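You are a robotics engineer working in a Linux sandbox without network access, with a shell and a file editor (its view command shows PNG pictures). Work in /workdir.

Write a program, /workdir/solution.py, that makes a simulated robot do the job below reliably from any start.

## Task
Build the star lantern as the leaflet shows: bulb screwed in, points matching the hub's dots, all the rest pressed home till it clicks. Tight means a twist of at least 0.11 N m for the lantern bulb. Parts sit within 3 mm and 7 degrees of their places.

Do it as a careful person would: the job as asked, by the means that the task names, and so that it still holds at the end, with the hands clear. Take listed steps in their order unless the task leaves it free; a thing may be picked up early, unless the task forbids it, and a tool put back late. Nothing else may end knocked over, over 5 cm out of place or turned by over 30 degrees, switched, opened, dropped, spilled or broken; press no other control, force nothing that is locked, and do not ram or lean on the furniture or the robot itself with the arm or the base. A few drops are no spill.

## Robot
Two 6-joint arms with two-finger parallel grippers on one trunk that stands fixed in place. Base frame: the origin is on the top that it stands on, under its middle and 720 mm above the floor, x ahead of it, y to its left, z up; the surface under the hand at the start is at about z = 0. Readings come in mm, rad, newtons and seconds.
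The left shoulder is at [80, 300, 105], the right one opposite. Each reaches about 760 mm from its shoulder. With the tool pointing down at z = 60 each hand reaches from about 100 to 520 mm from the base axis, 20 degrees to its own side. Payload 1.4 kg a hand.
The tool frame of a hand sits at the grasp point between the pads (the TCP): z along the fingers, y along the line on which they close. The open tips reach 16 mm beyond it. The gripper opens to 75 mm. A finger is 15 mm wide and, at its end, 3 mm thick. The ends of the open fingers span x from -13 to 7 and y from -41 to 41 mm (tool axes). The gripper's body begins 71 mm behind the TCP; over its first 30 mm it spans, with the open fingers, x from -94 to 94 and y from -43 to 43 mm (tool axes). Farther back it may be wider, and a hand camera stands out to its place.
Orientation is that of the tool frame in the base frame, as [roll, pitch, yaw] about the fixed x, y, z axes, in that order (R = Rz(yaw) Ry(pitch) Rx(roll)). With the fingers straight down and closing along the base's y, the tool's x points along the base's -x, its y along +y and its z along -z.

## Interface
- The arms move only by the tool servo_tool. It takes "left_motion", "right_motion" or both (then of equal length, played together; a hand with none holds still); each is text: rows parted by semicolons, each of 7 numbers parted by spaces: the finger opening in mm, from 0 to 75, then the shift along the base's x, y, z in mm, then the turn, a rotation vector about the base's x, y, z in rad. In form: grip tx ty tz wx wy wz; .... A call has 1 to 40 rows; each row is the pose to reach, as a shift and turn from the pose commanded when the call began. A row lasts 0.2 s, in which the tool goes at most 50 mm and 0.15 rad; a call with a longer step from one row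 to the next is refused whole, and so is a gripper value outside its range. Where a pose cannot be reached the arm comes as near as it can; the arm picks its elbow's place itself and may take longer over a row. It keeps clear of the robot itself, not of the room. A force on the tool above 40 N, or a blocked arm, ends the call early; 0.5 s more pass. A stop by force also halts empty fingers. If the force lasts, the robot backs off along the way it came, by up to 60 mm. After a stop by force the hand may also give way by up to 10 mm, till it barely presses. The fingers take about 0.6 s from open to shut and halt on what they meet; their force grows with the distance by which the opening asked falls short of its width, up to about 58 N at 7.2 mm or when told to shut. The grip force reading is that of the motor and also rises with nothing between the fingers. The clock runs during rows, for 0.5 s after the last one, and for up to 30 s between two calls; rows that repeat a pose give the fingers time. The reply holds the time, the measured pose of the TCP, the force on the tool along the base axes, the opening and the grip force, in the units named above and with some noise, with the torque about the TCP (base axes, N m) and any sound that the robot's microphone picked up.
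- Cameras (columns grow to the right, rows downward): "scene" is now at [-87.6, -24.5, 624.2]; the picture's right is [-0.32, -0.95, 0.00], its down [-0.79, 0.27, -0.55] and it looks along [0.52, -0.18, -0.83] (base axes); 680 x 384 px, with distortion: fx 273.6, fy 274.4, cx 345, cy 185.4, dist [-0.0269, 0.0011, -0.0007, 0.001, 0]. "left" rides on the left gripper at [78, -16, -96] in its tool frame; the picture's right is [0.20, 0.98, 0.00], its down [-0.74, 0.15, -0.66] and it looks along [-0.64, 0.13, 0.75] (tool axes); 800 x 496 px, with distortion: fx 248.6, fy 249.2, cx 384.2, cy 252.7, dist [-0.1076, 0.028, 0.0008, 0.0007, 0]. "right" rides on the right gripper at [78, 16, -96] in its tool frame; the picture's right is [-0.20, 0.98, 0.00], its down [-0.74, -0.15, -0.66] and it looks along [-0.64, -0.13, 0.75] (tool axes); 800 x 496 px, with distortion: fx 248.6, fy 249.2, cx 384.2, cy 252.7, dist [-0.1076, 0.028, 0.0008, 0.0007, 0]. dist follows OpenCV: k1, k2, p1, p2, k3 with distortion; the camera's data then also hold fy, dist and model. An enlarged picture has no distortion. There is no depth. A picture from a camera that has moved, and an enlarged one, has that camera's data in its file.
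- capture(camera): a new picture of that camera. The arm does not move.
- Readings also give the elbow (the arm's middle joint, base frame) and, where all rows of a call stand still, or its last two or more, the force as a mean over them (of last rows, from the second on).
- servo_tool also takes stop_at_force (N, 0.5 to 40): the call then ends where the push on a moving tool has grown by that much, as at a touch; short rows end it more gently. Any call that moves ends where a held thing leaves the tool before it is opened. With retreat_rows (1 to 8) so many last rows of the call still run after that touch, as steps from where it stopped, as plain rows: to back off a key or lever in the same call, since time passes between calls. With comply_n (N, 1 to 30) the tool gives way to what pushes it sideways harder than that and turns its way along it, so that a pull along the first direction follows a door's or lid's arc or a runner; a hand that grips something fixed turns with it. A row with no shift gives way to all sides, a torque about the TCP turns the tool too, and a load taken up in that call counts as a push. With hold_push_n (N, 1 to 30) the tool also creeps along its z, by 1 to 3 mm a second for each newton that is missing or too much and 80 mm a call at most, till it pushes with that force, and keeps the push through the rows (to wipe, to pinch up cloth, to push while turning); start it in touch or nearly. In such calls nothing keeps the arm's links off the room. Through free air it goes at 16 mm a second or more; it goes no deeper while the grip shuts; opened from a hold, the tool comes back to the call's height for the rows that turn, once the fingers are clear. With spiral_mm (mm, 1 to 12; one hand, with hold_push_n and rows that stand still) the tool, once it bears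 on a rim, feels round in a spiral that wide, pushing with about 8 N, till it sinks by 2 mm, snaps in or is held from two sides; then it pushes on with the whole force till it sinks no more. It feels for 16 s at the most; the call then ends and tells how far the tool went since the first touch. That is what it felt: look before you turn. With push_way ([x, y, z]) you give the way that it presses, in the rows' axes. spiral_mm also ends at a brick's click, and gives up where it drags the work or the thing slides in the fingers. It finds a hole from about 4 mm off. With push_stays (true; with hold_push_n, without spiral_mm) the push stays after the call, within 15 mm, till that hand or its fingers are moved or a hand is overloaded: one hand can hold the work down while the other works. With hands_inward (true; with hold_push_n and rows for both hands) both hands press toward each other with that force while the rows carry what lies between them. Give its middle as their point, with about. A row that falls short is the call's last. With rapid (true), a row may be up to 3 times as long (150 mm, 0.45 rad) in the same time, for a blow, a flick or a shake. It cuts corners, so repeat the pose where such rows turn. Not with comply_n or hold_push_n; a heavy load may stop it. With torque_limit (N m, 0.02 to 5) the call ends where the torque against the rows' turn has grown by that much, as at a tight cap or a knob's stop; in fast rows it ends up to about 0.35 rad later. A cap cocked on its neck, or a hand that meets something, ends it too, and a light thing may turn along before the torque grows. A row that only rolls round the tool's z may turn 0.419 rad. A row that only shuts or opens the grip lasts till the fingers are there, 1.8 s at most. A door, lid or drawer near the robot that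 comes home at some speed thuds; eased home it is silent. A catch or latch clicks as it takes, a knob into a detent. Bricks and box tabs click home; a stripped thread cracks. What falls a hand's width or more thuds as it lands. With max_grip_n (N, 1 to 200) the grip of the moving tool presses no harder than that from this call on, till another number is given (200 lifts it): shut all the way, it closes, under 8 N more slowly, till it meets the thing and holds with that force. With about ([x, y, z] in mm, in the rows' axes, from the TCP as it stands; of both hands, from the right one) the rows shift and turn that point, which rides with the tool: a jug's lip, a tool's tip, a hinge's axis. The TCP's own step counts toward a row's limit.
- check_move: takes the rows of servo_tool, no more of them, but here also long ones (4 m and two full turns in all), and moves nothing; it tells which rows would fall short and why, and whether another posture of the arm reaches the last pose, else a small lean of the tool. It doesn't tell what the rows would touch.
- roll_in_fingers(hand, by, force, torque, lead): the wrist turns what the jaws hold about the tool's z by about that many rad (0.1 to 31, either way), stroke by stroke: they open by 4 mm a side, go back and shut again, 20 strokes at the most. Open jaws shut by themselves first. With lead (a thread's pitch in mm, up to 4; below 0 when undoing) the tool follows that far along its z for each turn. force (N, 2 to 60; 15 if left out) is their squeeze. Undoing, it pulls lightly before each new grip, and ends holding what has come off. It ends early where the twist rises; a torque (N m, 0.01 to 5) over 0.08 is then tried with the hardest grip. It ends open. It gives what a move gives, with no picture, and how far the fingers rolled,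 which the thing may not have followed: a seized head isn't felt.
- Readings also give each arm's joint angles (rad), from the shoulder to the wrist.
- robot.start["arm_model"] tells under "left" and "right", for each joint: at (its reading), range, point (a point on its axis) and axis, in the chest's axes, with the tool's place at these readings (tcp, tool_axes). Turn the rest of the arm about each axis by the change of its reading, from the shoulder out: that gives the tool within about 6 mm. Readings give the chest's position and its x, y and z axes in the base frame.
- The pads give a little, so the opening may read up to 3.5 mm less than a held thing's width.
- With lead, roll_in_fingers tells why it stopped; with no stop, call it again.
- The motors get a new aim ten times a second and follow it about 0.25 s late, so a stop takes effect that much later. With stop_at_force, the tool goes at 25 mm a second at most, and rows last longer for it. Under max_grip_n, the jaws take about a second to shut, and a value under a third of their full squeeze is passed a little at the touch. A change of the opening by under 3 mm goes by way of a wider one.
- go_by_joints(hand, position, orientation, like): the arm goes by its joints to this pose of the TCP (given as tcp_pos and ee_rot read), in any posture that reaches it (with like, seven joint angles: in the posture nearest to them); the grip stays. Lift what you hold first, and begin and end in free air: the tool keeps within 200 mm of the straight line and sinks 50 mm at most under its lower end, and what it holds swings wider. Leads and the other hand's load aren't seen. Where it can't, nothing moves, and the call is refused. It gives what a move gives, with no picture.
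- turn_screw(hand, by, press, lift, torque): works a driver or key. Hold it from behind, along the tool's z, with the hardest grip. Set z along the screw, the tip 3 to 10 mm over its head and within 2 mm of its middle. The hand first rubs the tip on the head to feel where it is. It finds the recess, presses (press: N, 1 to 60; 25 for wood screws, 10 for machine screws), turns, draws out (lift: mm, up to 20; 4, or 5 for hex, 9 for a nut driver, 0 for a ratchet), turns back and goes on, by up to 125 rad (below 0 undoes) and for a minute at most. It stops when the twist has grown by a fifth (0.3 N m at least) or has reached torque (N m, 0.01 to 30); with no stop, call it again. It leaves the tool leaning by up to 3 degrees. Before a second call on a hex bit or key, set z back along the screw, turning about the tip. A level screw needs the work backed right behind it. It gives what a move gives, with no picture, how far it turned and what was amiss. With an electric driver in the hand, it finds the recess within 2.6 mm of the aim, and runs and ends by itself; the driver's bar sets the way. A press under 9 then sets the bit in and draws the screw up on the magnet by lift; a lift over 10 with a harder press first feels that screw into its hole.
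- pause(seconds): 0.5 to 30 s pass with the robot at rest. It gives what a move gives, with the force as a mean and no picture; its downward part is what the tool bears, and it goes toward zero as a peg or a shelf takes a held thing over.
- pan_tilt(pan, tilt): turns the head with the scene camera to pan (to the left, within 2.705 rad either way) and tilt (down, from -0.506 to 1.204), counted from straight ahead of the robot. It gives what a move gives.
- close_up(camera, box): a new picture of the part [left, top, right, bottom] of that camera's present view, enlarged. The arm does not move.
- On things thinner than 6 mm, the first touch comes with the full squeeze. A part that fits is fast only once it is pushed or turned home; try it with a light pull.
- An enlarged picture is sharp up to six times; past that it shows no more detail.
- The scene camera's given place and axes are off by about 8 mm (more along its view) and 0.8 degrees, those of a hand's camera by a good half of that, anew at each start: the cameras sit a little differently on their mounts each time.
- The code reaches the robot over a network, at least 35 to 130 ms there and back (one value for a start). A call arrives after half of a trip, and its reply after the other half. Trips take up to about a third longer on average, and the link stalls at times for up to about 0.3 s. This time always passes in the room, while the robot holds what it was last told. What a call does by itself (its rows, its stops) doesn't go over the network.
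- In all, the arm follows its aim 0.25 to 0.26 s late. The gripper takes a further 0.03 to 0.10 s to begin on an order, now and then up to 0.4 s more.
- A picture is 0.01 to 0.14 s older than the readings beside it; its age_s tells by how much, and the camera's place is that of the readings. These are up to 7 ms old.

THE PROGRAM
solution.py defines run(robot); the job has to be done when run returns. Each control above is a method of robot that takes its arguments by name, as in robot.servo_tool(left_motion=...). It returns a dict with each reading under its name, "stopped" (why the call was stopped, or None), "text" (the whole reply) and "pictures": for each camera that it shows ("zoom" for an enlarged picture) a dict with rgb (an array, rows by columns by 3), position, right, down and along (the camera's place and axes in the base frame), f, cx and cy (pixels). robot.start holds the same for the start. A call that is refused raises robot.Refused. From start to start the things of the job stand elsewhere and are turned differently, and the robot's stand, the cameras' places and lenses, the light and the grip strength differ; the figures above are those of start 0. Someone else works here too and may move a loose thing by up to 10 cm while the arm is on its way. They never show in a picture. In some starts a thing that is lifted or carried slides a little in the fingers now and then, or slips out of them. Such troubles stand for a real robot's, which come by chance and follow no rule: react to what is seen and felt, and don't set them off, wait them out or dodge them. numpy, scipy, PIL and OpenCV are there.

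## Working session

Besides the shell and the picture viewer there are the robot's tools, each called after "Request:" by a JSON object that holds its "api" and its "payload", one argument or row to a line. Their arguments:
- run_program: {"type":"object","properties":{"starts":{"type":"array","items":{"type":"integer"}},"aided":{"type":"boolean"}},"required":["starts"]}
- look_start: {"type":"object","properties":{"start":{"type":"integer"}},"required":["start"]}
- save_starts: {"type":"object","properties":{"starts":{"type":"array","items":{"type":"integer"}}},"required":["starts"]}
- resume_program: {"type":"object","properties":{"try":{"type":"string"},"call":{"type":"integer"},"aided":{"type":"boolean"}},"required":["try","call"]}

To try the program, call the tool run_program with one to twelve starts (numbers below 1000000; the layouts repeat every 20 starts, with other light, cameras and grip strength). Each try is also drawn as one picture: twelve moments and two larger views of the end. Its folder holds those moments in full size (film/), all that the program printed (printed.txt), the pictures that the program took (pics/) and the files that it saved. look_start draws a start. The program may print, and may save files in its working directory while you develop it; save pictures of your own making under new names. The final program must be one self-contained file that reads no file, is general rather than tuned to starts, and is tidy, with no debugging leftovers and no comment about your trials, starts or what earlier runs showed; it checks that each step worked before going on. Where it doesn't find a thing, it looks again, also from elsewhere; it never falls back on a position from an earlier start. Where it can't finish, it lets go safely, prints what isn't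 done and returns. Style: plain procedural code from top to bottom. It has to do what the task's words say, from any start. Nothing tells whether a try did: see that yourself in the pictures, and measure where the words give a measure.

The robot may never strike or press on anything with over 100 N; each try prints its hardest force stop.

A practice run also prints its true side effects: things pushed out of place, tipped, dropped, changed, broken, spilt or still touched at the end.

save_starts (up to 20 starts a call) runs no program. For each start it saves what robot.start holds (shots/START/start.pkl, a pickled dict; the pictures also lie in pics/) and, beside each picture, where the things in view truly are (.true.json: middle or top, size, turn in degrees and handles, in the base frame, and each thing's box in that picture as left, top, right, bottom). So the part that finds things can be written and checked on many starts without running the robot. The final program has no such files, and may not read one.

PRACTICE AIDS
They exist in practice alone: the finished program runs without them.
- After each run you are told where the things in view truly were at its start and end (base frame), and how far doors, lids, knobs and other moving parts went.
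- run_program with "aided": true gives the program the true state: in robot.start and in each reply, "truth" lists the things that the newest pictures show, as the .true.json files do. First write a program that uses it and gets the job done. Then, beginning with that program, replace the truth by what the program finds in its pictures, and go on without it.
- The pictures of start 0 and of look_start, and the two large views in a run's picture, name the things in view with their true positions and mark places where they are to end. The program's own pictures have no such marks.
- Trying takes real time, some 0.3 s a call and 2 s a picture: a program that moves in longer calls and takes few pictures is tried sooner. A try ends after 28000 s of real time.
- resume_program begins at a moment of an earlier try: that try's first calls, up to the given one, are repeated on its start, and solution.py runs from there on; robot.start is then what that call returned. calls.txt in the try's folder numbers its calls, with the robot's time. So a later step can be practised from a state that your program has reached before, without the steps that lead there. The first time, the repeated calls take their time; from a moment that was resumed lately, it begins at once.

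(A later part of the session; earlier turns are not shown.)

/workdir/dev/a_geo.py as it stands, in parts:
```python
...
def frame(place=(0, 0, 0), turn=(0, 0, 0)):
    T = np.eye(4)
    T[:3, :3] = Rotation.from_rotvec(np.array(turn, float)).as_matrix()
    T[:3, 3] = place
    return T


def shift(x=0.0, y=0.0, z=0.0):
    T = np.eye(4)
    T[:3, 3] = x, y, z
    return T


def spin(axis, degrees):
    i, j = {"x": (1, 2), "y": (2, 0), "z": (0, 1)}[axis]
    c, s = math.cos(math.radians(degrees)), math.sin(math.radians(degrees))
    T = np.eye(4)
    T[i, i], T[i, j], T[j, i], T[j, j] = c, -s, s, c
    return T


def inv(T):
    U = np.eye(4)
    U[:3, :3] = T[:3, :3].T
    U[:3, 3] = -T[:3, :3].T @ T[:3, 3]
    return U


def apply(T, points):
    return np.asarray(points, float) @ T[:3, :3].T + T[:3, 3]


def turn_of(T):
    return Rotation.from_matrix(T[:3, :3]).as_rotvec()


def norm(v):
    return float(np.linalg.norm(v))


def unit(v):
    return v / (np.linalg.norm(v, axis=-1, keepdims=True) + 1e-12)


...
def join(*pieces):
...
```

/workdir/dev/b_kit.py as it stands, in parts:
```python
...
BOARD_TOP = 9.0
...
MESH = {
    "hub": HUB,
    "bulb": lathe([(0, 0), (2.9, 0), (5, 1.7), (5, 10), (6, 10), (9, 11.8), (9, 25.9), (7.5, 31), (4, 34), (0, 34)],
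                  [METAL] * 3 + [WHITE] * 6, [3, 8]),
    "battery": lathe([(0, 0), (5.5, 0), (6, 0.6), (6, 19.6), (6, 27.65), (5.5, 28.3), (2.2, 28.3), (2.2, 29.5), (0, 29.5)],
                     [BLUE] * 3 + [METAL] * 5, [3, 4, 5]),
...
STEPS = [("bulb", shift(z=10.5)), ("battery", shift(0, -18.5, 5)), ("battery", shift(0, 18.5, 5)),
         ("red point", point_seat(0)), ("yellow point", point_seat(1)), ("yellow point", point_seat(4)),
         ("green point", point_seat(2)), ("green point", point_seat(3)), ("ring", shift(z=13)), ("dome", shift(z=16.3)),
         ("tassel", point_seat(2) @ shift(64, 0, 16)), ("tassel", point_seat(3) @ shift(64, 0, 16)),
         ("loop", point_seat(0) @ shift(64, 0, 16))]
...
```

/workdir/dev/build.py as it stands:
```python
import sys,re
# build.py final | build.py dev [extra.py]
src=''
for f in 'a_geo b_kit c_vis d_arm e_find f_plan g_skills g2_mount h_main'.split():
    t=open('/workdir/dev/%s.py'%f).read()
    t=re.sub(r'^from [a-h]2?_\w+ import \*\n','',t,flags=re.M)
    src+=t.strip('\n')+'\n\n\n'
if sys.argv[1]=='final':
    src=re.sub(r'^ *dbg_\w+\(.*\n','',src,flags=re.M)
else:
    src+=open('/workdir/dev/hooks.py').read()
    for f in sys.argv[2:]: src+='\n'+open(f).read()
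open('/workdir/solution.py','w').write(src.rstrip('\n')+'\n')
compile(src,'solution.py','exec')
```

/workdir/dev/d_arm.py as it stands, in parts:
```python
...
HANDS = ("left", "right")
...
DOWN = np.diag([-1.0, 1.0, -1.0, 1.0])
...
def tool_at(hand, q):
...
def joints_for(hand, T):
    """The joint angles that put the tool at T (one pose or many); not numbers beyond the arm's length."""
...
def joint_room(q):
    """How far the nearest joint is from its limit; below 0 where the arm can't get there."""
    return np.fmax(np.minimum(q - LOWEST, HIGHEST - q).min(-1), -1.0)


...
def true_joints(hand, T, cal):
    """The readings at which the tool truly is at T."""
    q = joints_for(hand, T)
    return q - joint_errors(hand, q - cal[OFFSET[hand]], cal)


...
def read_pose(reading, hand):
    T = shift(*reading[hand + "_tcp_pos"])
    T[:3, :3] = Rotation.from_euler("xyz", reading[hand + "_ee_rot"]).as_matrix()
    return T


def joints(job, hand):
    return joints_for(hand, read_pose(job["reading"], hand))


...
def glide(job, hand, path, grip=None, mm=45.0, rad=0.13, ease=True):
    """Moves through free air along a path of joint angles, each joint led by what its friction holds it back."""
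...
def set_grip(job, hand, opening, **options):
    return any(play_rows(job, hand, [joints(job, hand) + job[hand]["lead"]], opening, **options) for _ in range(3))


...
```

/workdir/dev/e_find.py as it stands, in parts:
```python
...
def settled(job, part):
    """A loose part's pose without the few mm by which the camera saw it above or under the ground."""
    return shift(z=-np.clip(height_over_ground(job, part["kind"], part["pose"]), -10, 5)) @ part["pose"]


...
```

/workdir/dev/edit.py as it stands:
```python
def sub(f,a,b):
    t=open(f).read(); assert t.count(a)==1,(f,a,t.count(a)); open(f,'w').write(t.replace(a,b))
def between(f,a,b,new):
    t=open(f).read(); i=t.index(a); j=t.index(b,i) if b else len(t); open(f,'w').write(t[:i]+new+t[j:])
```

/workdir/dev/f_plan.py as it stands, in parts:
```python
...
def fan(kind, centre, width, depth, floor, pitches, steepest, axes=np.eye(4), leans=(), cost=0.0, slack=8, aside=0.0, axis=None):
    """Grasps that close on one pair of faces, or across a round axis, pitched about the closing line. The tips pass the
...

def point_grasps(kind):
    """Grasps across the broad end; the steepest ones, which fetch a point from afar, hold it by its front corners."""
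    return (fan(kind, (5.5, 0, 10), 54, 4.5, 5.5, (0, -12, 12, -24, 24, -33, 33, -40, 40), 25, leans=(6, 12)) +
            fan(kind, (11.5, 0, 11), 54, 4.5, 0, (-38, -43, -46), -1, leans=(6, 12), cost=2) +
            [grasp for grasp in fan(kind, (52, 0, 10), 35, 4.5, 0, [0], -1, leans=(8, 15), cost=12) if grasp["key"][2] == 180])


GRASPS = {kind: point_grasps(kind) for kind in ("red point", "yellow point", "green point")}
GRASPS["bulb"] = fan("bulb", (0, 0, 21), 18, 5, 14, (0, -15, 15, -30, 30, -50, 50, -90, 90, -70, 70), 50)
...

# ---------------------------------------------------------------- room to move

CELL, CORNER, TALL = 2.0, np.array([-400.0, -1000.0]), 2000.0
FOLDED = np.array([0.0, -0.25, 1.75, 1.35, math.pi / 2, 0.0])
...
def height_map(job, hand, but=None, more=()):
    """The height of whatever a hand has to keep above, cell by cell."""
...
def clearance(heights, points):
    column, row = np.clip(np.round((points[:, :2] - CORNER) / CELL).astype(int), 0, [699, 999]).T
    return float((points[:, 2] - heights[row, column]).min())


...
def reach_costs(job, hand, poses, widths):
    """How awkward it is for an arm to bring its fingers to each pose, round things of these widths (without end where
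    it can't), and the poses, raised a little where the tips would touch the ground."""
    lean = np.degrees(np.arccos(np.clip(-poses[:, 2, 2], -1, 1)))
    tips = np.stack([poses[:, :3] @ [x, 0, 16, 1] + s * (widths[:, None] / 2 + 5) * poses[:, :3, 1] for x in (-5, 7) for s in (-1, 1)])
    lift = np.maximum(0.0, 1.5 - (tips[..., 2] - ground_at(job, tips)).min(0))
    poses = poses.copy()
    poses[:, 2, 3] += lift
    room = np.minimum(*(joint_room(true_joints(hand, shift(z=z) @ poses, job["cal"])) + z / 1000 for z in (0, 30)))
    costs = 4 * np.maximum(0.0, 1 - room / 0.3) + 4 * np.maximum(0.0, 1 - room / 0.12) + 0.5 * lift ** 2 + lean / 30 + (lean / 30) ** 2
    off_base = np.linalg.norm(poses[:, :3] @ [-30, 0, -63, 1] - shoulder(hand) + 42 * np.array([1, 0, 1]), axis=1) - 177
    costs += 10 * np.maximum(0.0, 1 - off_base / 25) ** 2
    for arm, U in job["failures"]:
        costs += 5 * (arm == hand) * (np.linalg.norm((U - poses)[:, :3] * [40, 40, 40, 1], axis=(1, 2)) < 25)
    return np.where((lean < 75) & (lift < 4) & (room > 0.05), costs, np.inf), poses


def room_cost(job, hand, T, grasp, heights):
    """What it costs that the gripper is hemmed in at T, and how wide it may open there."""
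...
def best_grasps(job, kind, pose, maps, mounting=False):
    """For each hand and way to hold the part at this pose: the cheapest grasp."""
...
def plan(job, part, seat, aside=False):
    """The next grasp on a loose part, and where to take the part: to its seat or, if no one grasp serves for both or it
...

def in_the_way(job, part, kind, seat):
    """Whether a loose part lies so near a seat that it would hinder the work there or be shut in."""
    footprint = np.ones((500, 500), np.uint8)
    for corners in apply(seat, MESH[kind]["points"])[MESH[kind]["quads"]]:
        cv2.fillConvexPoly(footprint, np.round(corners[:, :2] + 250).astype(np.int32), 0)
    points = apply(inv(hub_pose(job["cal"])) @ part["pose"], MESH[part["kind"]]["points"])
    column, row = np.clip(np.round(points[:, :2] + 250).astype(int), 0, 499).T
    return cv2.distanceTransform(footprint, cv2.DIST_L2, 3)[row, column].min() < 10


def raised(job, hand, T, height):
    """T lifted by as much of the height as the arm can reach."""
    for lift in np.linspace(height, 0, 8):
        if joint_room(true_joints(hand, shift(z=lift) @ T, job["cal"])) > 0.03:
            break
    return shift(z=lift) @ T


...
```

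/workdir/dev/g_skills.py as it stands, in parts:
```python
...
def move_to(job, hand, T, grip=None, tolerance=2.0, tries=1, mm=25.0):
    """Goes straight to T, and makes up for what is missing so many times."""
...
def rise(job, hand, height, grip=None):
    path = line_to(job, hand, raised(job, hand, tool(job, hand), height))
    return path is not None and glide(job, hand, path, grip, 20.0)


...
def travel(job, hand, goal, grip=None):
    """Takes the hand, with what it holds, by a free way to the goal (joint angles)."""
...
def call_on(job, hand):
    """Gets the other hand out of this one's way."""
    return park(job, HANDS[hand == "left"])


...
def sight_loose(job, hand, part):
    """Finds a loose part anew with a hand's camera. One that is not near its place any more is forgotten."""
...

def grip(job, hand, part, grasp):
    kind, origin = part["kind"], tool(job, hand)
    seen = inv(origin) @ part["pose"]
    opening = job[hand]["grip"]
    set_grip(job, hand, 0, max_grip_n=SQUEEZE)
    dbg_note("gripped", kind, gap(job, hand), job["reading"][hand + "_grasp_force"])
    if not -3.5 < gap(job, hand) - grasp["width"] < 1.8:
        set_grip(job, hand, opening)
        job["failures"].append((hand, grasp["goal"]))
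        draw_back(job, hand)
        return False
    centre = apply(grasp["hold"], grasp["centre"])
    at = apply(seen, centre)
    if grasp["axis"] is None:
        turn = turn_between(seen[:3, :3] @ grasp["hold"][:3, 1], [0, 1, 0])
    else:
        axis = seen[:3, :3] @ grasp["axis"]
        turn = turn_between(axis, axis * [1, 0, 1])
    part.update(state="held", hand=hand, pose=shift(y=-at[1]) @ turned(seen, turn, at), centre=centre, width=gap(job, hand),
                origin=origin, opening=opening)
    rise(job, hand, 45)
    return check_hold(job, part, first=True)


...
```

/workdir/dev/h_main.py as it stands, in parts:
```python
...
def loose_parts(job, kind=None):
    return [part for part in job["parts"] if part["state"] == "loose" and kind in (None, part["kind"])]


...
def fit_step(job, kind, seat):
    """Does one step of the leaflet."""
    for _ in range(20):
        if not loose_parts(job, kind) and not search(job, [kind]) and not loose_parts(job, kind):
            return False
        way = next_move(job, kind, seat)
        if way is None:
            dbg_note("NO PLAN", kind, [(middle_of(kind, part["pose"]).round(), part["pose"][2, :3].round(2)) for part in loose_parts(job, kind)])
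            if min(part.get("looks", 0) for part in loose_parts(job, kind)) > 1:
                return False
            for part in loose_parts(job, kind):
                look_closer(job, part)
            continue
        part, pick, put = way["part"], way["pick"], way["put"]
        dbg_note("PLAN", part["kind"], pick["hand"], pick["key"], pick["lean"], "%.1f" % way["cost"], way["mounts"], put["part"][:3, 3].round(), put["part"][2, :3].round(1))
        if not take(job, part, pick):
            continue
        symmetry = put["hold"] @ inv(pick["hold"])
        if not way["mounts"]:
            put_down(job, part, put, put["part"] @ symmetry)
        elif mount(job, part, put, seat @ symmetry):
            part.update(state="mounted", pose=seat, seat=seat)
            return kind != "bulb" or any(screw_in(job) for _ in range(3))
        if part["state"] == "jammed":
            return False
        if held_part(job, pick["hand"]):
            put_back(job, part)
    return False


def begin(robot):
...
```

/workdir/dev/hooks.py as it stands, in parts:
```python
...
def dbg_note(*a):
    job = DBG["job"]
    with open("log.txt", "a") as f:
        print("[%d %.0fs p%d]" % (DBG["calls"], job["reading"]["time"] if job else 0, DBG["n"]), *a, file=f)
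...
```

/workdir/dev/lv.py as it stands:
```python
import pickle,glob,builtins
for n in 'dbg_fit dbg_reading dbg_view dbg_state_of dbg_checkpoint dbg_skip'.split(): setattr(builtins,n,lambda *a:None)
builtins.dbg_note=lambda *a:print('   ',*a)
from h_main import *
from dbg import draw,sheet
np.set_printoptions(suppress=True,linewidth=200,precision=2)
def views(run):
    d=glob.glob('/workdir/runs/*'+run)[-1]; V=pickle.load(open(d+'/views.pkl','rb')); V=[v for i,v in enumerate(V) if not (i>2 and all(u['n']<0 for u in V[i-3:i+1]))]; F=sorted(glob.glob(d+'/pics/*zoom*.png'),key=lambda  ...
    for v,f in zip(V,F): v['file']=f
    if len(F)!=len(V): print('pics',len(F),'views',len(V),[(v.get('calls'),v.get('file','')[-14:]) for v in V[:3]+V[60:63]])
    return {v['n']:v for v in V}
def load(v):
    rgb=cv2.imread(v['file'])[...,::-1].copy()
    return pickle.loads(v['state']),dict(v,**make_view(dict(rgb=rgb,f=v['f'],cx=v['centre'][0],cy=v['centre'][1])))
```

```bash
cd /workdir/dev; cat > e9.py <<'EOF'
def ask(job, hand, q):
    origin = read_pose(job["reading"], hand)
    q0 = joints(job, hand)
    mid = np.r_[q[0], q0[1:5], q[5]]
    rows = []
    for k in list(np.linspace(q0, mid, 4)[1:]) + list(np.linspace(mid, q, 4)[1:]):
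        U = tool_at(hand, k)
        rows.append(" ".join("%.4f" % v for v in (64, *(U[:3, 3] - origin[:3, 3]), *turn_of(U @ inv(origin)))))
    try:
        return job["robot"].check_move(**{hand + "_motion": ";".join(rows)})["text"]
    except job["robot"].Refused as e:
        return "REFUSED " + str(e)
def dev_run(robot):
    job = begin(robot)
    P = np.array([[-0.02, 0.97, -0.24, 149.03], [-1., -0.03, -0.01, 338.38], [-0.01, 0.24, 0.97, 7.74], [0, 0, 0, 1]])
    P = frame(P[:3, 3], turn_of(P))
    glide(job, "left", [FOLDED + [1.2, 0, 0, 0, 0, 0]])
    for g in fan("green point", (11.5, 0, 11), 54, 4.5, 0, (-43, -46), -1, leans=(6, 12)):
        if g["key"][2] == 180:
            q = joints_for("right", P @ g["tool"])
            dbg_note("right", g["key"], g["lean"], q.round(2), ask(job, "right", q)[-330:].replace("\n", " "))
    for x in (5.5, 0):
        for g in fan("green point", (x, 0, 11), 54, 4.5, 0, (40, 46, 52, 58, -46), -1, leans=(6, 12)):
            q = joints_for("left", P @ g["tool"])
            if joint_room(q) > 0.02:
                dbg_note("left", x, g["key"], g["lean"], q.round(2), ask(job, "left", q)[-330:].replace("\n", " "))
EOF
python3 build.py dev e9.py
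```

```text
(no output)
```

Request:
{"api": "run_program", "payload": {
  "starts": [14],
  "aided": true
}}

```text
start 14: the program ran to its end; ended at 7 s after 91 calls; force stops 0; side effects: none; picture: runs/024_start14/film.png
truly, at the start (base frame, mm): red star point middle [490.0, 445.0, 22.0], turned -153.0 degrees; yellow star point middle [406.0, 313.0, 22.0], turned -179.0 degrees; yellow star point middle [373.0, 550.0, 18.0], turned 179.0 degrees; green star point middle [260.0, 297.0, 22.0], turned -37.0 degrees; green star point middle [162.0, 303.0, 19.0], turned 177.0 degrees; lantern bulb middle [272.0, -184.0, 26.0], turned 11.0 degrees; short battery middle [334.0, -149.0, 24.0], turned -148.0 degrees; short battery middle [236.0, -302.0, 15.0], turned 115.0 degrees; locking ring middle [355.0, -65.0, 19.0], turned -90.0 degrees; lantern dome middle [436.0, -228.0, 39.0], turned 26.0 degrees; tassel middle [118.0, 121.0, 9.0], turned -23.0 degrees; tassel middle [109.0, -28.0, 9.0], turned -60.0 degrees; hanging loop middle [226.0, -180.0, 30.0], turned -90.0 degrees; lantern hub middle [327.0, 150.0, 19.0], turned -90.0 degrees; black project board middle [335.0, 150.0, 15.0], turned -90.0 degrees; small yellow t-shirt middle [606.0, 229.0, 32.0], its own corners (two of the hem, then the upper outer ends) [[527.0, 225.0, 1.0], [599.0, 233.0, 1.0], [655.0, 131.0, 1.0], [551.0, 306.0, 1.0]], the middle of its top edge [690.0, 206.0, 5.0], 21% lying open
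truly, at the end (base frame, mm): red star point middle [490.0, 445.0, 22.0], turned -153.0 degrees; yellow star point middle [406.0, 313.0, 22.0], turned -179.0 degrees; yellow star point middle [373.0, 550.0, 18.0], turned 179.0 degrees; green star point middle [260.0, 297.0, 22.0], turned -37.0 degrees; green star point middle [162.0, 303.0, 19.0], turned 177.0 degrees; lantern bulb middle [272.0, -184.0, 26.0], turned 11.0 degrees; short battery middle [334.0, -149.0, 24.0], turned -148.0 degrees; short battery middle [236.0, -302.0, 15.0], turned 115.0 degrees; locking ring middle [355.0, -65.0, 19.0], turned -90.0 degrees; lantern dome middle [436.0, -228.0, 39.0], turned 26.0 degrees; tassel middle [118.0, 121.0, 9.0], turned -23.0 degrees; tassel middle [109.0, -28.0, 9.0], turned -60.0 degrees; hanging loop middle [226.0, -180.0, 30.0], turned -90.0 degrees; star lantern leaflet middle [603.0, -160.0, 133.0], turned -90.0 degrees; lantern hub middle [327.0, 150.0, 19.0], turned -90.0 degrees; black project board middle [335.0, 150.0, 15.0], turned -90.0 degrees
```

```bash
cd /workdir/runs; cut -c1-260 $(ls -d 024*)/log.txt
```

```text
[2 3s p0] right (54, 0, 180, -43) 0 [ 1.49  0.96  0.97  0.42  1.7  -0.21] right hand would fall short: row 5, 6 (row 5: the arm would meet the other arm; short by 64.0 mm and 0.175 rad; no clear posture reaches the last pose from here)
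[3 3s p0] right (54, 0, 180, -43) 6 [ 1.52  0.96  1.    0.38  1.8  -0.26] right hand would fall short: row 4, 5, 6 (row 4: the arm would meet the other arm; short by 5.0 mm and 0.017 rad; no clear posture reaches the last pose from here)
[4 3s p0] right (54, 0, 180, -43) 12 [ 1.54  0.96  1.03  0.34  1.89 -0.32] right hand would fall short: row 4, 5, 6 (row 4: the arm would meet the other arm; short by 25.0 mm and 0.07 rad; no clear posture reaches the last pose from here)
[5 3s p0] right (54, 0, 180, -43) -6 [ 1.46  0.97  0.94  0.46  1.61 -0.16] right hand would fall short: row 5, 6 (row 5: the arm would meet the robot's body; short by 58.0 mm and 0.157 rad; no clear posture reaches the last pose from here)
[6 3s p0] right (54, 0, 180, -43) -12 [ 1.43  0.98  0.91  0.49  1.51 -0.11] right hand would fall short: row 5, 6 (row 5: the arm would meet the robot's body; short by 55.0 mm and 0.157 rad; no clear posture reaches the last pose from here)
[7 3s p0] right (54, 0, 180, -46) 0 [ 1.48  0.91  1.1   0.3   1.69 -0.22] right hand would fall short: row 5, 6 (row 5: the arm would meet the robot's body; short by 62.0 mm and 0.175 rad; no clear posture reaches the last pose from here)
[8 3s p0] right (54, 0, 180, -46) 6 [ 1.51  0.91  1.12  0.26  1.78 -0.28] right hand would fall short: row 5, 6 (row 5: the arm would meet the other arm; short by 94.0 mm and 0.297 rad; no clear posture reaches the last pose from here)
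[9 3s p0] right (54, 0, 180, -46) 12 [ 1.54  0.91  1.14  0.21  1.87 -0.34] right hand would fall short: row 4, 5, 6 (row 4: the arm would meet the other arm; short by 16.0 mm and 0.035 rad; no clear posture reaches the last pose from here)
[10 3s p0] right (54, 0, 180, -46) -6 [ 1.45  0.92  1.07  0.33  1.6  -0.16] right hand would fall short: row 5, 6 (row 5: the arm would meet the robot's body; short by 60.0 mm and 0.175 rad; no clear posture reaches the last pose from here)
[11 3s p0] right (54, 0, 180, -46) -12 [ 1.42  0.93  1.04  0.36  1.5  -0.11] right hand would fall short: row 5, 6 (row 5: the arm would meet the robot's body; short by 57.0 mm and 0.157 rad; no clear posture reaches the last pose from here)
[12 3s p0] left 5.5 (54, 0, 0, 40) 0 [-1.12 -0.07  2.71  1.09  2.05 -0.24] left hand would fall short: row 5, 6 (row 5: the arm would meet the robot's body; short by 18.0 mm and 0.052 rad; no clear posture reaches the last pose from here)
[13 3s p0] left 5.5 (54, 0, 0, 40) 6 [-1.19 -0.07  2.73  1.08  2.09 -0.11] left hand would fall short: row 5, 6 (row 5: the arm would meet the robot's body; short by 27.0 mm and 0.087 rad; no clear posture reaches the last pose from here)
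[14 3s p0] left 5.5 (54, 0, 0, 40) 12 [-1.27 -0.04  2.75  1.08  2.12  0.03] left hand would fall short: row 5, 6 (row 5: the arm would meet the robot's body; short by 36.0 mm and 0.157 rad; no clear posture reaches the last pose from here)
[15 3s p0] left 5.5 (54, 0, 0, 40) -6 [-1.04 -0.06  2.69  1.1   2.02 -0.36] left hand would fall short: row 6 (row 6: the arm would meet the robot's body; short by 90.0 mm and 0.384 rad; no clear posture reaches the last pose from here)
[16 3s p0] left 5.5 (54, 0, 0, 40) -12 [-0.98 -0.03  2.66  1.11  1.98 -0.48] left hand would fall short: row 6 (row 6: the arm would meet the robot's body; short by 63.0 mm and 0.262 rad; no clear posture reaches the last pose from here)
[17 3s p0] left 5.5 (54, 0, 0, 46) 0 [-1.12  0.1   2.68  1.08  2.07 -0.18] left hand would fall short: row 5, 6 (row 5: the arm would meet the robot's body; short by 14.0 mm and 0.052 rad; no clear posture reaches the last pose from here)
[18 3s p0] left 5.5 (54, 0, 0, 46) 6 [-1.18  0.1   2.7   1.07  2.1  -0.06] left hand would fall short: row 5, 6 (row 5: the arm would meet the robot's body; short by 23.0 mm and 0.087 rad; no clear posture reaches the last pose from here)
[19 3s p0] left 5.5 (54, 0, 0, 46) 12 [-1.24  0.12  2.71  1.07  2.13  0.07] left hand would fall short: row 5, 6 (row 5: the arm would meet the robot's body; short by 29.0 mm and 0.14 rad; no clear posture reaches the last pose from here)
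[20 3s p0] left 5.5 (54, 0, 0, 46) -6 [-1.07  0.1   2.66  1.09  2.04 -0.29] left hand would fall short: row 6 (row 6: the arm would meet the robot's body; short by 96.0 mm and 0.454 rad; no clear posture reaches the last pose from here)
[21 3s p0] left 5.5 (54, 0, 0, 46) -12 [-1.01  0.12  2.64  1.1   2.   -0.4 ] left hand would fall short: row 6 (row 6: the arm would meet the robot's body; short by 64.0 mm and 0.314 rad; no clear posture reaches the last pose from here)
[22 3s p0] left 5.5 (54, 0, 0, 52) 0 [-1.13  0.25  2.64  1.08  2.08 -0.12] left hand would fall short: row 5, 6 (row 5: the arm would meet the robot's body; short by 8.0 mm and 0.035 rad; no clear posture reaches the last pose from here)
[23 3s p0] left 5.5 (54, 0, 0, 52) 6 [-1.17  0.26  2.65  1.07  2.12 -0.01] left hand would fall short: row 5, 6 (row 5: the arm would meet the robot's body; short by 18.0 mm and 0.07 rad; no clear posture reaches the last pose from here)
[24 3s p0] left 5.5 (54, 0, 0, 52) 12 [-1.22  0.28  2.66  1.07  2.15  0.11] left hand would fall short: row 5, 6 (row 5: the arm would meet the robot's body; short by 20.0 mm and 0.087 rad; no clear posture reaches the last pose from here)
[25 3s p0] left 5.5 (54, 0, 0, 52) -6 [-1.08  0.26  2.62  1.09  2.05 -0.23] left hand would fall short: row 6 (row 6: the arm would meet the robot's body; short by 96.0 mm and 0.506 rad; no clear posture reaches the last pose from here)
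[26 3s p0] left 5.5 (54, 0, 0, 52) -12 [-1.04  0.27  2.61  1.1   2.02 -0.34] left hand would fall short: row 6 (row 6: the arm would meet the robot's body; short by 72.0 mm and 0.367 rad; no clear posture reaches the last pose from here)
[27 3s p0] left 5.5 (54, 0, 0, 58) 0 [-1.12  0.41  2.59  1.09  2.1  -0.06] left hand would fall short: row 6 (row 6: the arm would meet the robot's body; short by 99.0 mm and 0.559 rad; no clear posture reaches the last pose from here)
[28 3s p0] left 5.5 (54, 0, 0, 58) 6 [-1.15  0.41  2.6   1.08  2.13  0.05] left hand would fall short: row 5, 6 (row 5: the arm would meet the robot's body; short by 10.0 mm and 0.035 rad; no clear posture reaches the last pose from here)
[29 3s p0] left 5.5 (54, 0, 0, 58) 12 [-1.18  0.43  2.61  1.08  2.16  0.16] left hand would fall short: row 5, 6 (row 5: the arm would meet the robot's body; short by 8.0 mm and 0.035 rad; no clear posture reaches the last pose from here)
[30 3s p0] left 5.5 (54, 0, 0, 58) -6 [-1.09  0.4   2.58  1.1   2.07 -0.17] left hand would fall short: row 6 (row 6: the arm would meet the robot's body; short by 90.0 mm and 0.524 rad; no clear posture reaches the last pose from here)
[31 3s p0] left 5.5 (54, 0, 0, 58) -12 [-1.06  0.41  2.57  1.11  2.04 -0.27] left hand would fall short: row 6 (row 6: the arm would meet the robot's body; short by 78.0 mm and 0.471 rad; no clear posture reaches the last pose from here; it does with the tool 
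[32 3s p0] left 5.5 (54, 0, 180, 40) 0 [1.23 0.15 2.46 1.15 1.19 0.1 ] left hand would fall short: row 6 (row 6: the arm would meet the robot's body; short by 50.0 mm and 0.192 rad; no clear posture reaches the last pose from here)
[33 3s p0] left 5.5 (54, 0, 180, 40) 6 [ 1.28  0.16  2.48  1.15  1.14 -0.01] left hand would fall short: row 6 (row 6: the arm would meet the robot's body; short by 53.0 mm and 0.209 rad; no clear posture reaches the last pose from here)
[34 3s p0] left 5.5 (54, 0, 180, 40) 12 [ 1.34  0.18  2.49  1.15  1.09 -0.13] left hand would fall short: row 6 (row 6: the arm would meet the robot's body; short by 56.0 mm and 0.244 rad; no clear posture reaches the last pose from here)
[35 3s p0] left 5.5 (54, 0, 180, 40) -6 [1.18 0.16 2.44 1.16 1.24 0.21] left hand would fall short: row 6 (row 6: the arm would meet the robot's body; short by 44.0 mm and 0.175 rad; no clear posture reaches the last pose from here; it does with the tool turne
[36 3s p0] left 5.5 (54, 0, 180, 40) -12 [1.12 0.17 2.42 1.18 1.28 0.32] left hand would fall short: row 6 (row 6: the arm would meet the robot's body; short by 35.0 mm and 0.14 rad; no clear posture reaches the last pose from here; it does with the tool turne
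[37 3s p0] left 5.5 (54, 0, 180, 46) 0 [1.23 0.28 2.42 1.18 1.18 0.06] left hand would fall short: row 6 (row 6: the arm would meet the robot's body; short by 45.0 mm and 0.209 rad; no clear posture reaches the last pose from here; it does with the tool turned
[38 3s p0] left 5.5 (54, 0, 180, 46) 6 [ 1.27  0.29  2.43  1.18  1.14 -0.05] left hand would fall short: row 6 (row 6: the arm would meet the robot's body; short by 48.0 mm and 0.227 rad; no clear posture reaches the last pose from here; it does with the tool 
[39 3s p0] left 5.5 (54, 0, 180, 46) 12 [ 1.31  0.3   2.44  1.18  1.09 -0.16] left hand would fall short: row 6 (row 6: the arm would meet the robot's body; short by 50.0 mm and 0.227 rad; no clear posture reaches the last pose from here; it does with the tool
[40 3s p0] left 5.5 (54, 0, 180, 46) -6 [1.19 0.28 2.4  1.19 1.22 0.17] left hand would fall short: row 6 (row 6: the arm would meet the robot's body; short by 41.0 mm and 0.192 rad; no clear posture reaches the last pose from here; it does with the tool turne
[41 3s p0] left 5.5 (54, 0, 180, 46) -12 [1.14 0.29 2.38 1.21 1.27 0.27] left hand would fall short: row 6 (row 6: the arm would meet the robot's body; short by 35.0 mm and 0.175 rad; no clear posture reaches the last pose from here; it does with the tool turn
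[42 3s p0] left 5.5 (54, 0, 180, 52) 0 [1.22 0.4  2.37 1.22 1.17 0.02] left hand would fall short: row 6 (row 6: the arm would meet the robot's body; short by 41.0 mm and 0.209 rad; no clear posture reaches the last pose from here; it does with the tool turned
[43 3s p0] left 5.5 (54, 0, 180, 52) 6 [ 1.26  0.41  2.38  1.22  1.13 -0.09] left hand would fall short: row 6 (row 6: the arm would meet the robot's body; short by 44.0 mm and 0.227 rad; no clear posture reaches the last pose from here; it does with the tool 
[44 3s p0] left 5.5 (54, 0, 180, 52) 12 [ 1.29  0.42  2.38  1.22  1.09 -0.2 ] left hand would fall short: row 6 (row 6: the arm would meet the robot's body; short by 44.0 mm and 0.227 rad; no clear posture reaches the last pose from here; it does with the tool
[45 3s p0] left 5.5 (54, 0, 180, 52) -6 [1.19 0.4  2.36 1.23 1.21 0.13] left hand would fall short: row 6 (row 6: the arm would meet the robot's body; short by 38.0 mm and 0.209 rad; no clear posture reaches the last pose from here; it does with the tool turne
[46 3s p0] left 5.5 (54, 0, 180, 52) -12 [1.16 0.41 2.34 1.24 1.25 0.23] left hand would fall short: row 6 (row 6: the arm would meet the robot's body; short by 34.0 mm and 0.192 rad; no clear posture reaches the last pose from here; it does with the tool turn
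[47 3s p0] left 5.5 (54, 0, 180, 58) 0 [ 1.21  0.52  2.32  1.26  1.17 -0.02] left hand would fall short: row 6 (row 6: the arm would meet the robot's body; short by 38.0 mm and 0.209 rad; no clear posture reaches the last pose from here; it does with the tool 
[48 3s p0] left 5.5 (54, 0, 180, 58) 6 [ 1.24  0.53  2.33  1.26  1.13 -0.12] left hand would fall short: row 6 (row 6: the arm would meet the robot's body; short by 38.0 mm and 0.209 rad; no clear posture reaches the last pose from here; it does with the tool 
[49 3s p0] left 5.5 (54, 0, 180, 58) 12 [ 1.26  0.54  2.33  1.26  1.09 -0.23] left hand would fall short: row 6 (row 6: the arm would meet the robot's body; short by 37.0 mm and 0.227 rad; no clear posture reaches the last pose from here; it does with the tool
[50 3s p0] left 5.5 (54, 0, 180, 58) -6 [1.19 0.52 2.31 1.27 1.2  0.09] left hand would fall short: row 6 (row 6: the arm would meet the robot's body; short by 36.0 mm and 0.192 rad; no clear posture reaches the last pose from here; it does with the tool turne
[51 3s p0] left 5.5 (54, 0, 180, 58) -12 [1.17 0.53 2.3  1.28 1.24 0.19] left hand would fall short: row 6 (row 6: the arm would meet the robot's body; short by 32.0 mm and 0.175 rad; no clear posture reaches the last pose from here; it does with the tool turn
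[52 3s p0] left 0 (54, 0, 0, 40) 0 [-1.1  -0.09  2.73  1.09  2.06 -0.26] left hand would fall short: row 5, 6 (row 5: the arm would meet the robot's body; short by 19.0 mm and 0.07 rad; no clear posture reaches the last pose from here)
[53 3s p0] left 0 (54, 0, 0, 40) 6 [-1.17 -0.09  2.75  1.08  2.1  -0.13] left hand would fall short: row 5, 6 (row 5: the arm would meet the robot's body; short by 30.0 mm and 0.122 rad; no clear posture reaches the last pose from here)
[54 3s p0] left 0 (54, 0, 0, 40) 12 [-1.26 -0.07  2.77  1.08  2.13  0.01] left hand would fall short: row 5, 6 (row 5: the arm would meet the robot's body; short by 41.0 mm and 0.175 rad; no clear posture reaches the last pose from here)
[55 3s p0] left 0 (54, 0, 0, 40) -6 [-1.02 -0.08  2.71  1.1   2.03 -0.38] left hand would fall short: row 6 (row 6: the arm would meet the robot's body; short by 89.0 mm and 0.384 rad; no clear posture reaches the last pose from here)
[56 3s p0] left 0 (54, 0, 0, 40) -12 [-0.95 -0.06  2.68  1.11  1.99 -0.5 ] left hand would fall short: row 6 (row 6: the arm would meet the robot's body; short by 68.0 mm and 0.314 rad; no clear posture reaches the last pose from here)
[57 3s p0] left 0 (54, 0, 0, 46) 0 [-1.11  0.08  2.7   1.07  2.08 -0.19] left hand would fall short: row 5, 6 (row 5: the arm would meet the robot's body; short by 18.0 mm and 0.07 rad; no clear posture reaches the last pose from here)
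[58 3s p0] left 0 (54, 0, 0, 46) 6 [-1.17  0.08  2.72  1.06  2.11 -0.07] left hand would fall short: row 5, 6 (row 5: the arm would meet the robot's body; short by 27.0 mm and 0.105 rad; no clear posture reaches the last pose from here)
[59 3s p0] left 0 (54, 0, 0, 46) 12 [-1.23  0.1   2.73  1.06  2.14  0.06] left hand would fall short: row 5, 6 (row 5: the arm would meet the robot's body; short by 34.0 mm and 0.157 rad; no clear posture reaches the last pose from here)
[60 3s p0] left 0 (54, 0, 0, 46) -6 [-1.05  0.08  2.68  1.08  2.05 -0.31] left hand would fall short: row 6 (row 6: the arm would meet the robot's body; short by 99.0 mm and 0.471 rad; no clear posture reaches the last pose from here)
[61 3s p0] left 0 (54, 0, 0, 46) -12 [-0.99  0.1   2.66  1.1   2.02 -0.42] left hand would fall short: row 6 (row 6: the arm would meet the robot's body; short by 61.0 mm and 0.297 rad; no clear posture reaches the last pose from here)
[62 3s p0] left 0 (54, 0, 0, 52) 0 [-1.11  0.24  2.66  1.07  2.1  -0.13] left hand would fall short: row 5, 6 (row 5: the arm would meet the robot's body; short by 13.0 mm and 0.052 rad; no clear posture reaches the last pose from here)
[63 3s p0] left 0 (54, 0, 0, 52) 6 [-1.15  0.25  2.67  1.06  2.13 -0.02] left hand would fall short: row 5, 6 (row 5: the arm would meet the robot's body; short by 22.0 mm and 0.087 rad; no clear posture reaches the last pose from here)
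[64 3s p0] left 0 (54, 0, 0, 52) 12 [-1.2   0.26  2.68  1.05  2.16  0.1 ] left hand would fall short: row 5, 6 (row 5: the arm would meet the robot's body; short by 25.0 mm and 0.105 rad; no clear posture reaches the last pose from here)
[65 3s p0] left 0 (54, 0, 0, 52) -6 [-1.06  0.24  2.64  1.08  2.07 -0.24] left hand would fall short: row 6 (row 6: the arm would meet the robot's body; short by 99.0 mm and 0.506 rad; no clear posture reaches the last pose from here)
[66 3s p0] left 0 (54, 0, 0, 52) -12 [-1.02  0.25  2.63  1.09  2.04 -0.35] left hand would fall short: row 6 (row 6: the arm would meet the robot's body; short by 74.0 mm and 0.419 rad; no clear posture reaches the last pose from here; it does with the tool tu
[67 3s p0] left 0 (54, 0, 0, 58) 0 [-1.1   0.39  2.62  1.08  2.11 -0.08] left hand would fall short: row 5, 6 (row 5: the arm would meet the robot's body; short by 6.0 mm and 0.035 rad; no clear posture reaches the last pose from here)
[68 3s p0] left 0 (54, 0, 0, 58) 6 [-1.14  0.4   2.63  1.07  2.14  0.04] left hand would fall short: row 5, 6 (row 5: the arm would meet the robot's body; short by 14.0 mm and 0.07 rad; no clear posture reaches the last pose from here)
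[69 3s p0] left 0 (54, 0, 0, 58) 12 [-1.17  0.42  2.63  1.07  2.17  0.15] left hand would fall short: row 5, 6 (row 5: the arm would meet the robot's body; short by 14.0 mm and 0.052 rad; no clear posture reaches the last pose from here)
[70 3s p0] left 0 (54, 0, 0, 58) -6 [-1.07  0.39  2.6   1.09  2.08 -0.18] left hand would fall short: row 6 (row 6: the arm would meet the robot's body; short by 96.0 mm and 0.541 rad; no clear posture reaches the last pose from here; it does with the tool tur
[71 3s p0] left 0 (54, 0, 0, 58) -12 [-1.04  0.4   2.59  1.1   2.05 -0.29] left hand would fall short: row 6 (row 6: the arm would meet the robot's body; short by 78.0 mm and 0.471 rad; no clear posture reaches the last pose from here; it does with the tool tu
[72 3s p0] left 0 (54, 0, 180, 40) 0 [1.24 0.17 2.44 1.16 1.19 0.09] left hand would fall short: row 6 (row 6: the arm would meet the robot's body; short by 45.0 mm and 0.175 rad; no clear posture reaches the last pose from here)
[73 3s p0] left 0 (54, 0, 180, 40) 6 [ 1.29  0.18  2.45  1.15  1.15 -0.02] left hand would fall short: row 6 (row 6: the arm would meet the robot's body; short by 48.0 mm and 0.192 rad; no clear posture reaches the last pose from here)
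[74 3s p0] left 0 (54, 0, 180, 40) 12 [ 1.34  0.19  2.47  1.15  1.1  -0.13] left hand would fall short: row 6 (row 6: the arm would meet the robot's body; short by 51.0 mm and 0.227 rad; no clear posture reaches the last pose from here; it does with the tool t
[75 3s p0] left 0 (54, 0, 180, 40) -6 [1.19 0.17 2.42 1.17 1.24 0.2 ] left hand would fall short: row 6 (row 6: the arm would meet the robot's body; short by 40.0 mm and 0.157 rad; no clear posture reaches the last pose from here; it does with the tool turned 
[76 3s p0] left 0 (54, 0, 180, 40) -12 [1.14 0.19 2.4  1.19 1.29 0.31] left hand would fall short: row 6 (row 6: the arm would meet the robot's body; short by 33.0 mm and 0.14 rad; no clear posture reaches the last pose from here; it does with the tool turned 
[77 3s p0] left 0 (54, 0, 180, 46) 0 [1.24 0.3  2.39 1.19 1.19 0.05] left hand would fall short: row 6 (row 6: the arm would meet the robot's body; short by 41.0 mm and 0.192 rad; no clear posture reaches the last pose from here)
[78 3s p0] left 0 (54, 0, 180, 46) 6 [ 1.28  0.3   2.4   1.19  1.14 -0.05] left hand would fall short: row 6 (row 6: the arm would meet the robot's body; short by 44.0 mm and 0.209 rad; no clear posture reaches the last pose from here; it does with the tool tu
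[79 3s p0] left 0 (54, 0, 180, 46) 12 [ 1.32  0.32  2.41  1.19  1.1  -0.17] left hand would fall short: row 6 (row 6: the arm would meet the robot's body; short by 45.0 mm and 0.209 rad; no clear posture reaches the last pose from here; it does with the tool t
[80 3s p0] left 0 (54, 0, 180, 46) -6 [1.19 0.3  2.38 1.2  1.23 0.16] left hand would fall short: row 6 (row 6: the arm would meet the robot's body; short by 37.0 mm and 0.175 rad; no clear posture reaches the last pose from here; it does with the tool turned 
[81 3s p0] left 0 (54, 0, 180, 46) -12 [1.15 0.31 2.36 1.22 1.27 0.26] left hand would fall short: row 6 (row 6: the arm would meet the robot's body; short by 33.0 mm and 0.157 rad; no clear posture reaches the last pose from here; it does with the tool turned
[82 3s p0] left 0 (54, 0, 180, 52) 0 [1.23 0.42 2.34 1.23 1.18 0.02] left hand would fall short: row 6 (row 6: the arm would meet the robot's body; short by 37.0 mm and 0.209 rad; no clear posture reaches the last pose from here; it does with the tool turned b
[83 3s p0] left 0 (54, 0, 180, 52) 6 [ 1.26  0.42  2.35  1.23  1.14 -0.09] left hand would fall short: row 6 (row 6: the arm would meet the robot's body; short by 38.0 mm and 0.209 rad; no clear posture reaches the last pose from here; it does with the tool tu
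[84 3s p0] left 0 (54, 0, 180, 52) 12 [ 1.3   0.44  2.36  1.23  1.1  -0.2 ] left hand would fall short: row 6 (row 6: the arm would meet the robot's body; short by 39.0 mm and 0.209 rad; no clear posture reaches the last pose from here; it does with the tool t
[85 3s p0] left 0 (54, 0, 180, 52) -6 [1.2  0.42 2.33 1.24 1.22 0.12] left hand would fall short: row 6 (row 6: the arm would meet the robot's body; short by 35.0 mm and 0.192 rad; no clear posture reaches the last pose from here; it does with the tool turned 
[86 3s p0] left 0 (54, 0, 180, 52) -12 [1.17 0.42 2.32 1.25 1.26 0.22] left hand would fall short: row 6 (row 6: the arm would meet the robot's body; short by 31.0 mm and 0.175 rad; no clear posture reaches the last pose from here; it does with the tool turned
[87 3s p0] left 0 (54, 0, 180, 58) 0 [ 1.22  0.53  2.3   1.27  1.17 -0.02] left hand would fall short: row 6 (row 6: the arm would meet the robot's body; short by 33.0 mm and 0.192 rad; no clear posture reaches the last pose from here; it does with the tool tu
[88 3s p0] left 0 (54, 0, 180, 58) 6 [ 1.25  0.54  2.3   1.27  1.14 -0.13] left hand would fall short: row 6 (row 6: the arm would meet the robot's body; short by 33.0 mm and 0.192 rad; no clear posture reaches the last pose from here; it does with the tool tu
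[89 3s p0] left 0 (54, 0, 180, 58) 12 [ 1.27  0.55  2.31  1.28  1.1  -0.24] left hand would fall short: row 6 (row 6: the arm would meet the robot's body; short by 31.0 mm and 0.192 rad; no clear posture reaches the last pose from here; it does with the tool t
[90 3s p0] left 0 (54, 0, 180, 58) -6 [1.2  0.53 2.29 1.28 1.21 0.08] left hand would fall short: row 6 (row 6: the arm would meet the robot's body; short by 31.0 mm and 0.175 rad; no clear posture reaches the last pose from here; it does with the tool turned 
[91 3s p0] left 0 (54, 0, 180, 58) -12 [1.18 0.54 2.28 1.29 1.24 0.18] left hand would fall short: row 6 (row 6: the arm would meet the robot's body; short by 29.0 mm and 0.157 rad; no clear posture reaches the last pose from here; it does with the tool turned
[91 3s p0] END real 38
```

```bash
cd /workdir/dev; ./r <<'EOF'
from edit import *
between('f_plan.py','def point_grasps(kind):','GRASPS = {kind', '''def point_grasps(kind):
    """Grasps across the broad end; the steepest ones, which fetch a point from afar, hold it by its front corners."""
    return (fan(kind, (5.5, 0, 10), 54, 4.5, 5.5, (0, -12, 12, -24, 24, -33, 33, -40, 40), 25, leans=(6, 12)) +
            fan(kind, (11.5, 0, 11), 54, 4.5, 0, (-38, -43, -46), -1, leans=(6, 12), cost=2))


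''')
sub('f_plan.py','''# ---------------------------------------------------------------- room to move
''','''# Pushes with shut fingers, for a point that lies where it can't be gripped: the face (x into it), the length of the push,
# and how the point is likely to move. Those near the tip swing it round its broad end.
PUSHES = [(face, length, shift(*face[:3, 0] * length)) for length in (40, 80)
          for face in (shift(-17.5, 0, 6), shift(73.7, 0, 7) @ spin("z", 180), *(shift(33, -20 * s, 7) @ spin("z", 110 * s) for s in (-1, 1)))]
PUSHES += [(shift(58, -11 * s, 7) @ spin("z", 122 * s), 45, shift(8, 3 * s) @ spin("z", 40 * s) @ shift(-8)) for s in (-1, 1)]
PUSHERS = np.array([shift(-14) @ spin("z", yaw) @ spin("y", pitch) @ DOWN @ shift(-1, 0, -16)
                    for yaw in range(0, 360, 30) for pitch in (0, -20, 20, -33, 33, -42, 42)])

# ---------------------------------------------------------------- room to move
''')
sub('f_plan.py','''def in_the_way(''','''def plan_push(job, part):
    """The push after which a point is easiest to grip: the hand, the tool's first pose in the point's frame and its way.
    None if no push is worth it."""
    kind, pose = part["kind"], settled(job, part)
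    maps = {hand: height_map(job, hand, part) for hand in HANDS}
    shut = dict(width=0, slack=0)

    def grip_cost(pose):
        return min((grasp["cost"] for grasp in best_grasps(job, kind, pose, maps).values()), default=math.inf)

    def highest_under(pose):
        points = apply(pose, MESH[kind]["points"] * [1.1, 1.1, 1]) * [1, 1, 0]
        return min(-clearance(heights, points) for heights in maps.values())

    least, best = grip_cost(pose) - 8, None
    for face, length, motion in PUSHES if least > 5 else ():
        way = unit((pose @ face)[:3, 0] * [1, 1, 0]) * (length + 14)
        stages = [pose @ frame(motion[:3, 3] * k, turn_of(motion) * k) for k in (0.25, 0.5, 0.75, 1)]
        if max(map(highest_under, stages)) > min(highest_under(pose), BOARD_TOP) + 2:
            continue
        then = grip_cost(settled(job, dict(part, pose=stages[-1]))) + length / 40
        for hand in HANDS if then < least else ():
            tools = [shift(*way * k) @ pose @ face @ PUSHERS for k in (0, 0.33, 0.67, 1)]
            costs = np.max([reach_costs(job, hand, poses, np.zeros(len(PUSHERS)))[0] for poses in tools], 0) + then
            rooms = [height_map(job, hand)] + [maps[hand]] * 3
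            for i in np.argsort(costs)[:(costs < least).sum()]:
                cost = costs[i] + max(room_cost(job, hand, poses[i], shut, heights)[0] for poses, heights in zip(tools, rooms))
                if cost < least:
                    least, best = cost, (hand, face @ PUSHERS[i], way)
    dbg_note("PUSH", kind, round(least, 1), best and (best[0], best[1][:3, 3].round(), best[1][2, :3].round(2), best[2].round()))
    return best


def in_the_way(''')
sub('f_plan.py','(lean < 75) & (lift < 4) & (room > 0.05)','(lean < 75) & (lift < 4) & (room > 0.05) & (off_base > -8)')
sub('g_skills.py','''def grip(job, hand, part, grasp):''','''def push(job, part):
    """Pushes a point to where it can be gripped better, and tells whether that was tried."""
    way = plan_push(job, part)
    if way is None:
        return False
    hand, pusher, way = way
    start = settled(job, part) @ pusher
    job["failures"].append((hand, start))
    there = call_on(job, hand) and travel(job, hand, true_joints(hand, raised(job, hand, start, 55), job["cal"]), 40)
    if there and sight_loose(job, hand, part) and norm((settled(job, part) @ pusher - start)[:3, 3]) < 12:
        start = settled(job, part) @ pusher
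        set_grip(job, hand, 0, max_grip_n=12)
        if move_to(job, hand, shift(z=22) @ start) and move_to(job, hand, start, mm=10.0):
            move_to(job, hand, shift(*way) @ start, tries=0, mm=4.0)
            move_to(job, hand, shift(*way - 8 * unit(way)) @ start, tries=0)
            part["pose"] = shift(*way * 0.6) @ part["pose"]
        rise(job, hand, 70)
        set_grip(job, hand, 60)
        sight_loose(job, hand, part)
    return True


def grip(job, hand, part, grasp):''')
sub('h_main.py','''        if way is None:
            dbg_note("NO PLAN"''','''        awkward = "point" in kind and (way is None or way["pick"]["cost"] > 13)
        if awkward and any(push(job, part) for part in loose_parts(job, kind)):
            continue
        if way is None:
            dbg_note("NO PLAN"''')
EOF
./r <<'EOF'
from lv import *
import time
V=views('023_start14'); job,view=load(V[139]); job['failures']=[]
part=[p for p in job['parts'] if p['kind']=='green point' and p['state']=='loose'][0]
t=time.time(); r=plan_push(job,part); print(time.time()-t)
V=views('023_start26'); 
for n in (145,169):
  job,view=load(V[n]); job['failures']=[]
  part=[p for p in job['parts'] if p['kind']=='yellow point' and p['state']=='loose'][0]
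  t=time.time(); r=plan_push(job,part); w=plan(job,part,STEPS[5][1]); print(time.time()-t, w and (w['cost'],w['pick']['cost'],w['pick']['key']))
EOF
```

```text
    PUSH green point inf None
0.38648223876953125
    PUSH yellow point -1.0 None
0.8102004528045654 (np.float64(20.224585260941325), np.float64(7.434307483163543), (54, 0, 180, -43))Traceback (most recent call last):
  File "/workdir/dev/_t.py", line 9, in <module>
    part=[p for p in job['parts'] if p['kind']=='yellow point' and p['state']=='loose'][0]
         ~~~~~~~~~~~~~~~~~~~~~~~~~~~~~~~~~~~~~~~~~~~~~~~~~~~~~~~~~~~~~~~~~~~~~~~~~~~~~~^^^
IndexError: list index out of range
```

```bash
cd /workdir/dev; ./r <<'EOF'
from lv import *
V=views('023_start14'); job,view=load(V[139]); job['failures']=[]
part=[p for p in job['parts'] if p['kind']=='green point' and p['state']=='loose'][0]
kind,pose=part['kind'],settled(job,part)
maps = {hand: height_map(job, hand, part) for hand in HANDS}
def grip_cost(pose):
    return min((grasp["cost"] for grasp in best_grasps(job, kind, pose, maps).values()), default=math.inf)
def highest_under(pose):
    points = apply(pose, MESH[kind]["points"] * [1.1, 1.1, 1]) * [1, 1, 0]
    return min(-clearance(heights, points) for heights in maps.values())
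print(highest_under(pose))
for face,length,motion in PUSHES:
    way = unit((pose @ face)[:3, 0] * [1, 1, 0]) * (length + 14)
    stages = [pose @ frame(motion[:3, 3] * k, turn_of(motion) * k) for k in (0.25, 0.5, 0.75, 1)]
    tools = [shift(*way * k) @ pose @ face @ PUSHERS for k in (0, 0.33, 0.67, 1)]
    C=np.array([reach_costs(job, 'left', poses, np.zeros(len(PUSHERS)))[0] for poses in tools])
    i=C.max(0).argmin()
    rooms = [height_map(job, 'left')] + [maps['left']] * 3
    print((pose@face)[:3,3].round(),way.round(),[highest_under(s) for s in stages], '%.1f'%grip_cost(settled(job, dict(part, pose=stages[-1]))), C.min(1), C[:,i], [room_cost(job,'left',p[i],dict(width=0,slack=0),h)[0] for p,h in zip(tools,rooms)])
EOF
```

```text
9.0
[148. 356.  12.] [ -1. -54.  -0.] [9.0, 9.0, 9.0, 9.0] inf [1.25 1.68 2.26 2.76] [1.84 1.85 2.26 2.76] [inf, inf, inf, inf]
[146. 265.  12.] [ 1. 54.  0.] [9.0, 9.0, 9.0, 9.0] 5.5 [1.99 2.52 2.97 3.01] [1.99 2.52 2.97 3.01] [inf, inf, inf, inf]
[166. 305.  18.] [-50.  20.  -0.] [9.0, 6.0, 150.0, 150.0] inf [ 0.27  1.1   3.58 11.71] [ 2.4   2.33  3.58 11.71] [1.5, inf, inf, inf]
[127. 306.   8.] [51. 18.  0.] [9.0, 9.0, 9.0, 9.0] 3.5 [  inf 12.01  2.69   inf] [inf inf inf inf] [inf, inf, inf, inf]
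[148. 356.  12.] [ -2. -94.  -0.] [9.0, 9.0, 9.0, 9.0] inf [1.25 2.11 2.92 2.68] [1.84 2.11 2.92 2.68] [inf, inf, inf, inf]
[146. 265.  12.] [ 2. 94.  0.] [9.0, 9.0, 9.0, 9.0] 1.2 [1.99 2.87 2.87 1.99] [1.99 2.87 2.87 1.99] [inf, inf, inf, inf]
[166. 305.  18.] [-87.  35.  -0.] [6.0, 150.0, 150.0, 150.0] inf [ 0.27  2.62 18.47   inf] [inf inf inf inf] [inf, inf, inf, inf]
[127. 306.   8.] [89. 31.  0.] [9.0, 9.0, 9.0, 9.0] 0.7 [ inf 4.25  inf  inf] [inf inf inf inf] [inf, inf, inf, inf]
[157. 280.  15.] [-49.  33.  -0.] [9.0, 9.0, 9.0, 150.0] inf [1.07 2.2  8.16  inf] [inf inf inf inf] [inf, inf, inf, inf]
[135. 281.  10.] [50. 31.  0.] [9.0, 9.0, 9.0, 9.0] 24.0 [15.32  5.09  1.82   inf] [inf inf inf inf] [inf, inf, inf, inf]
```

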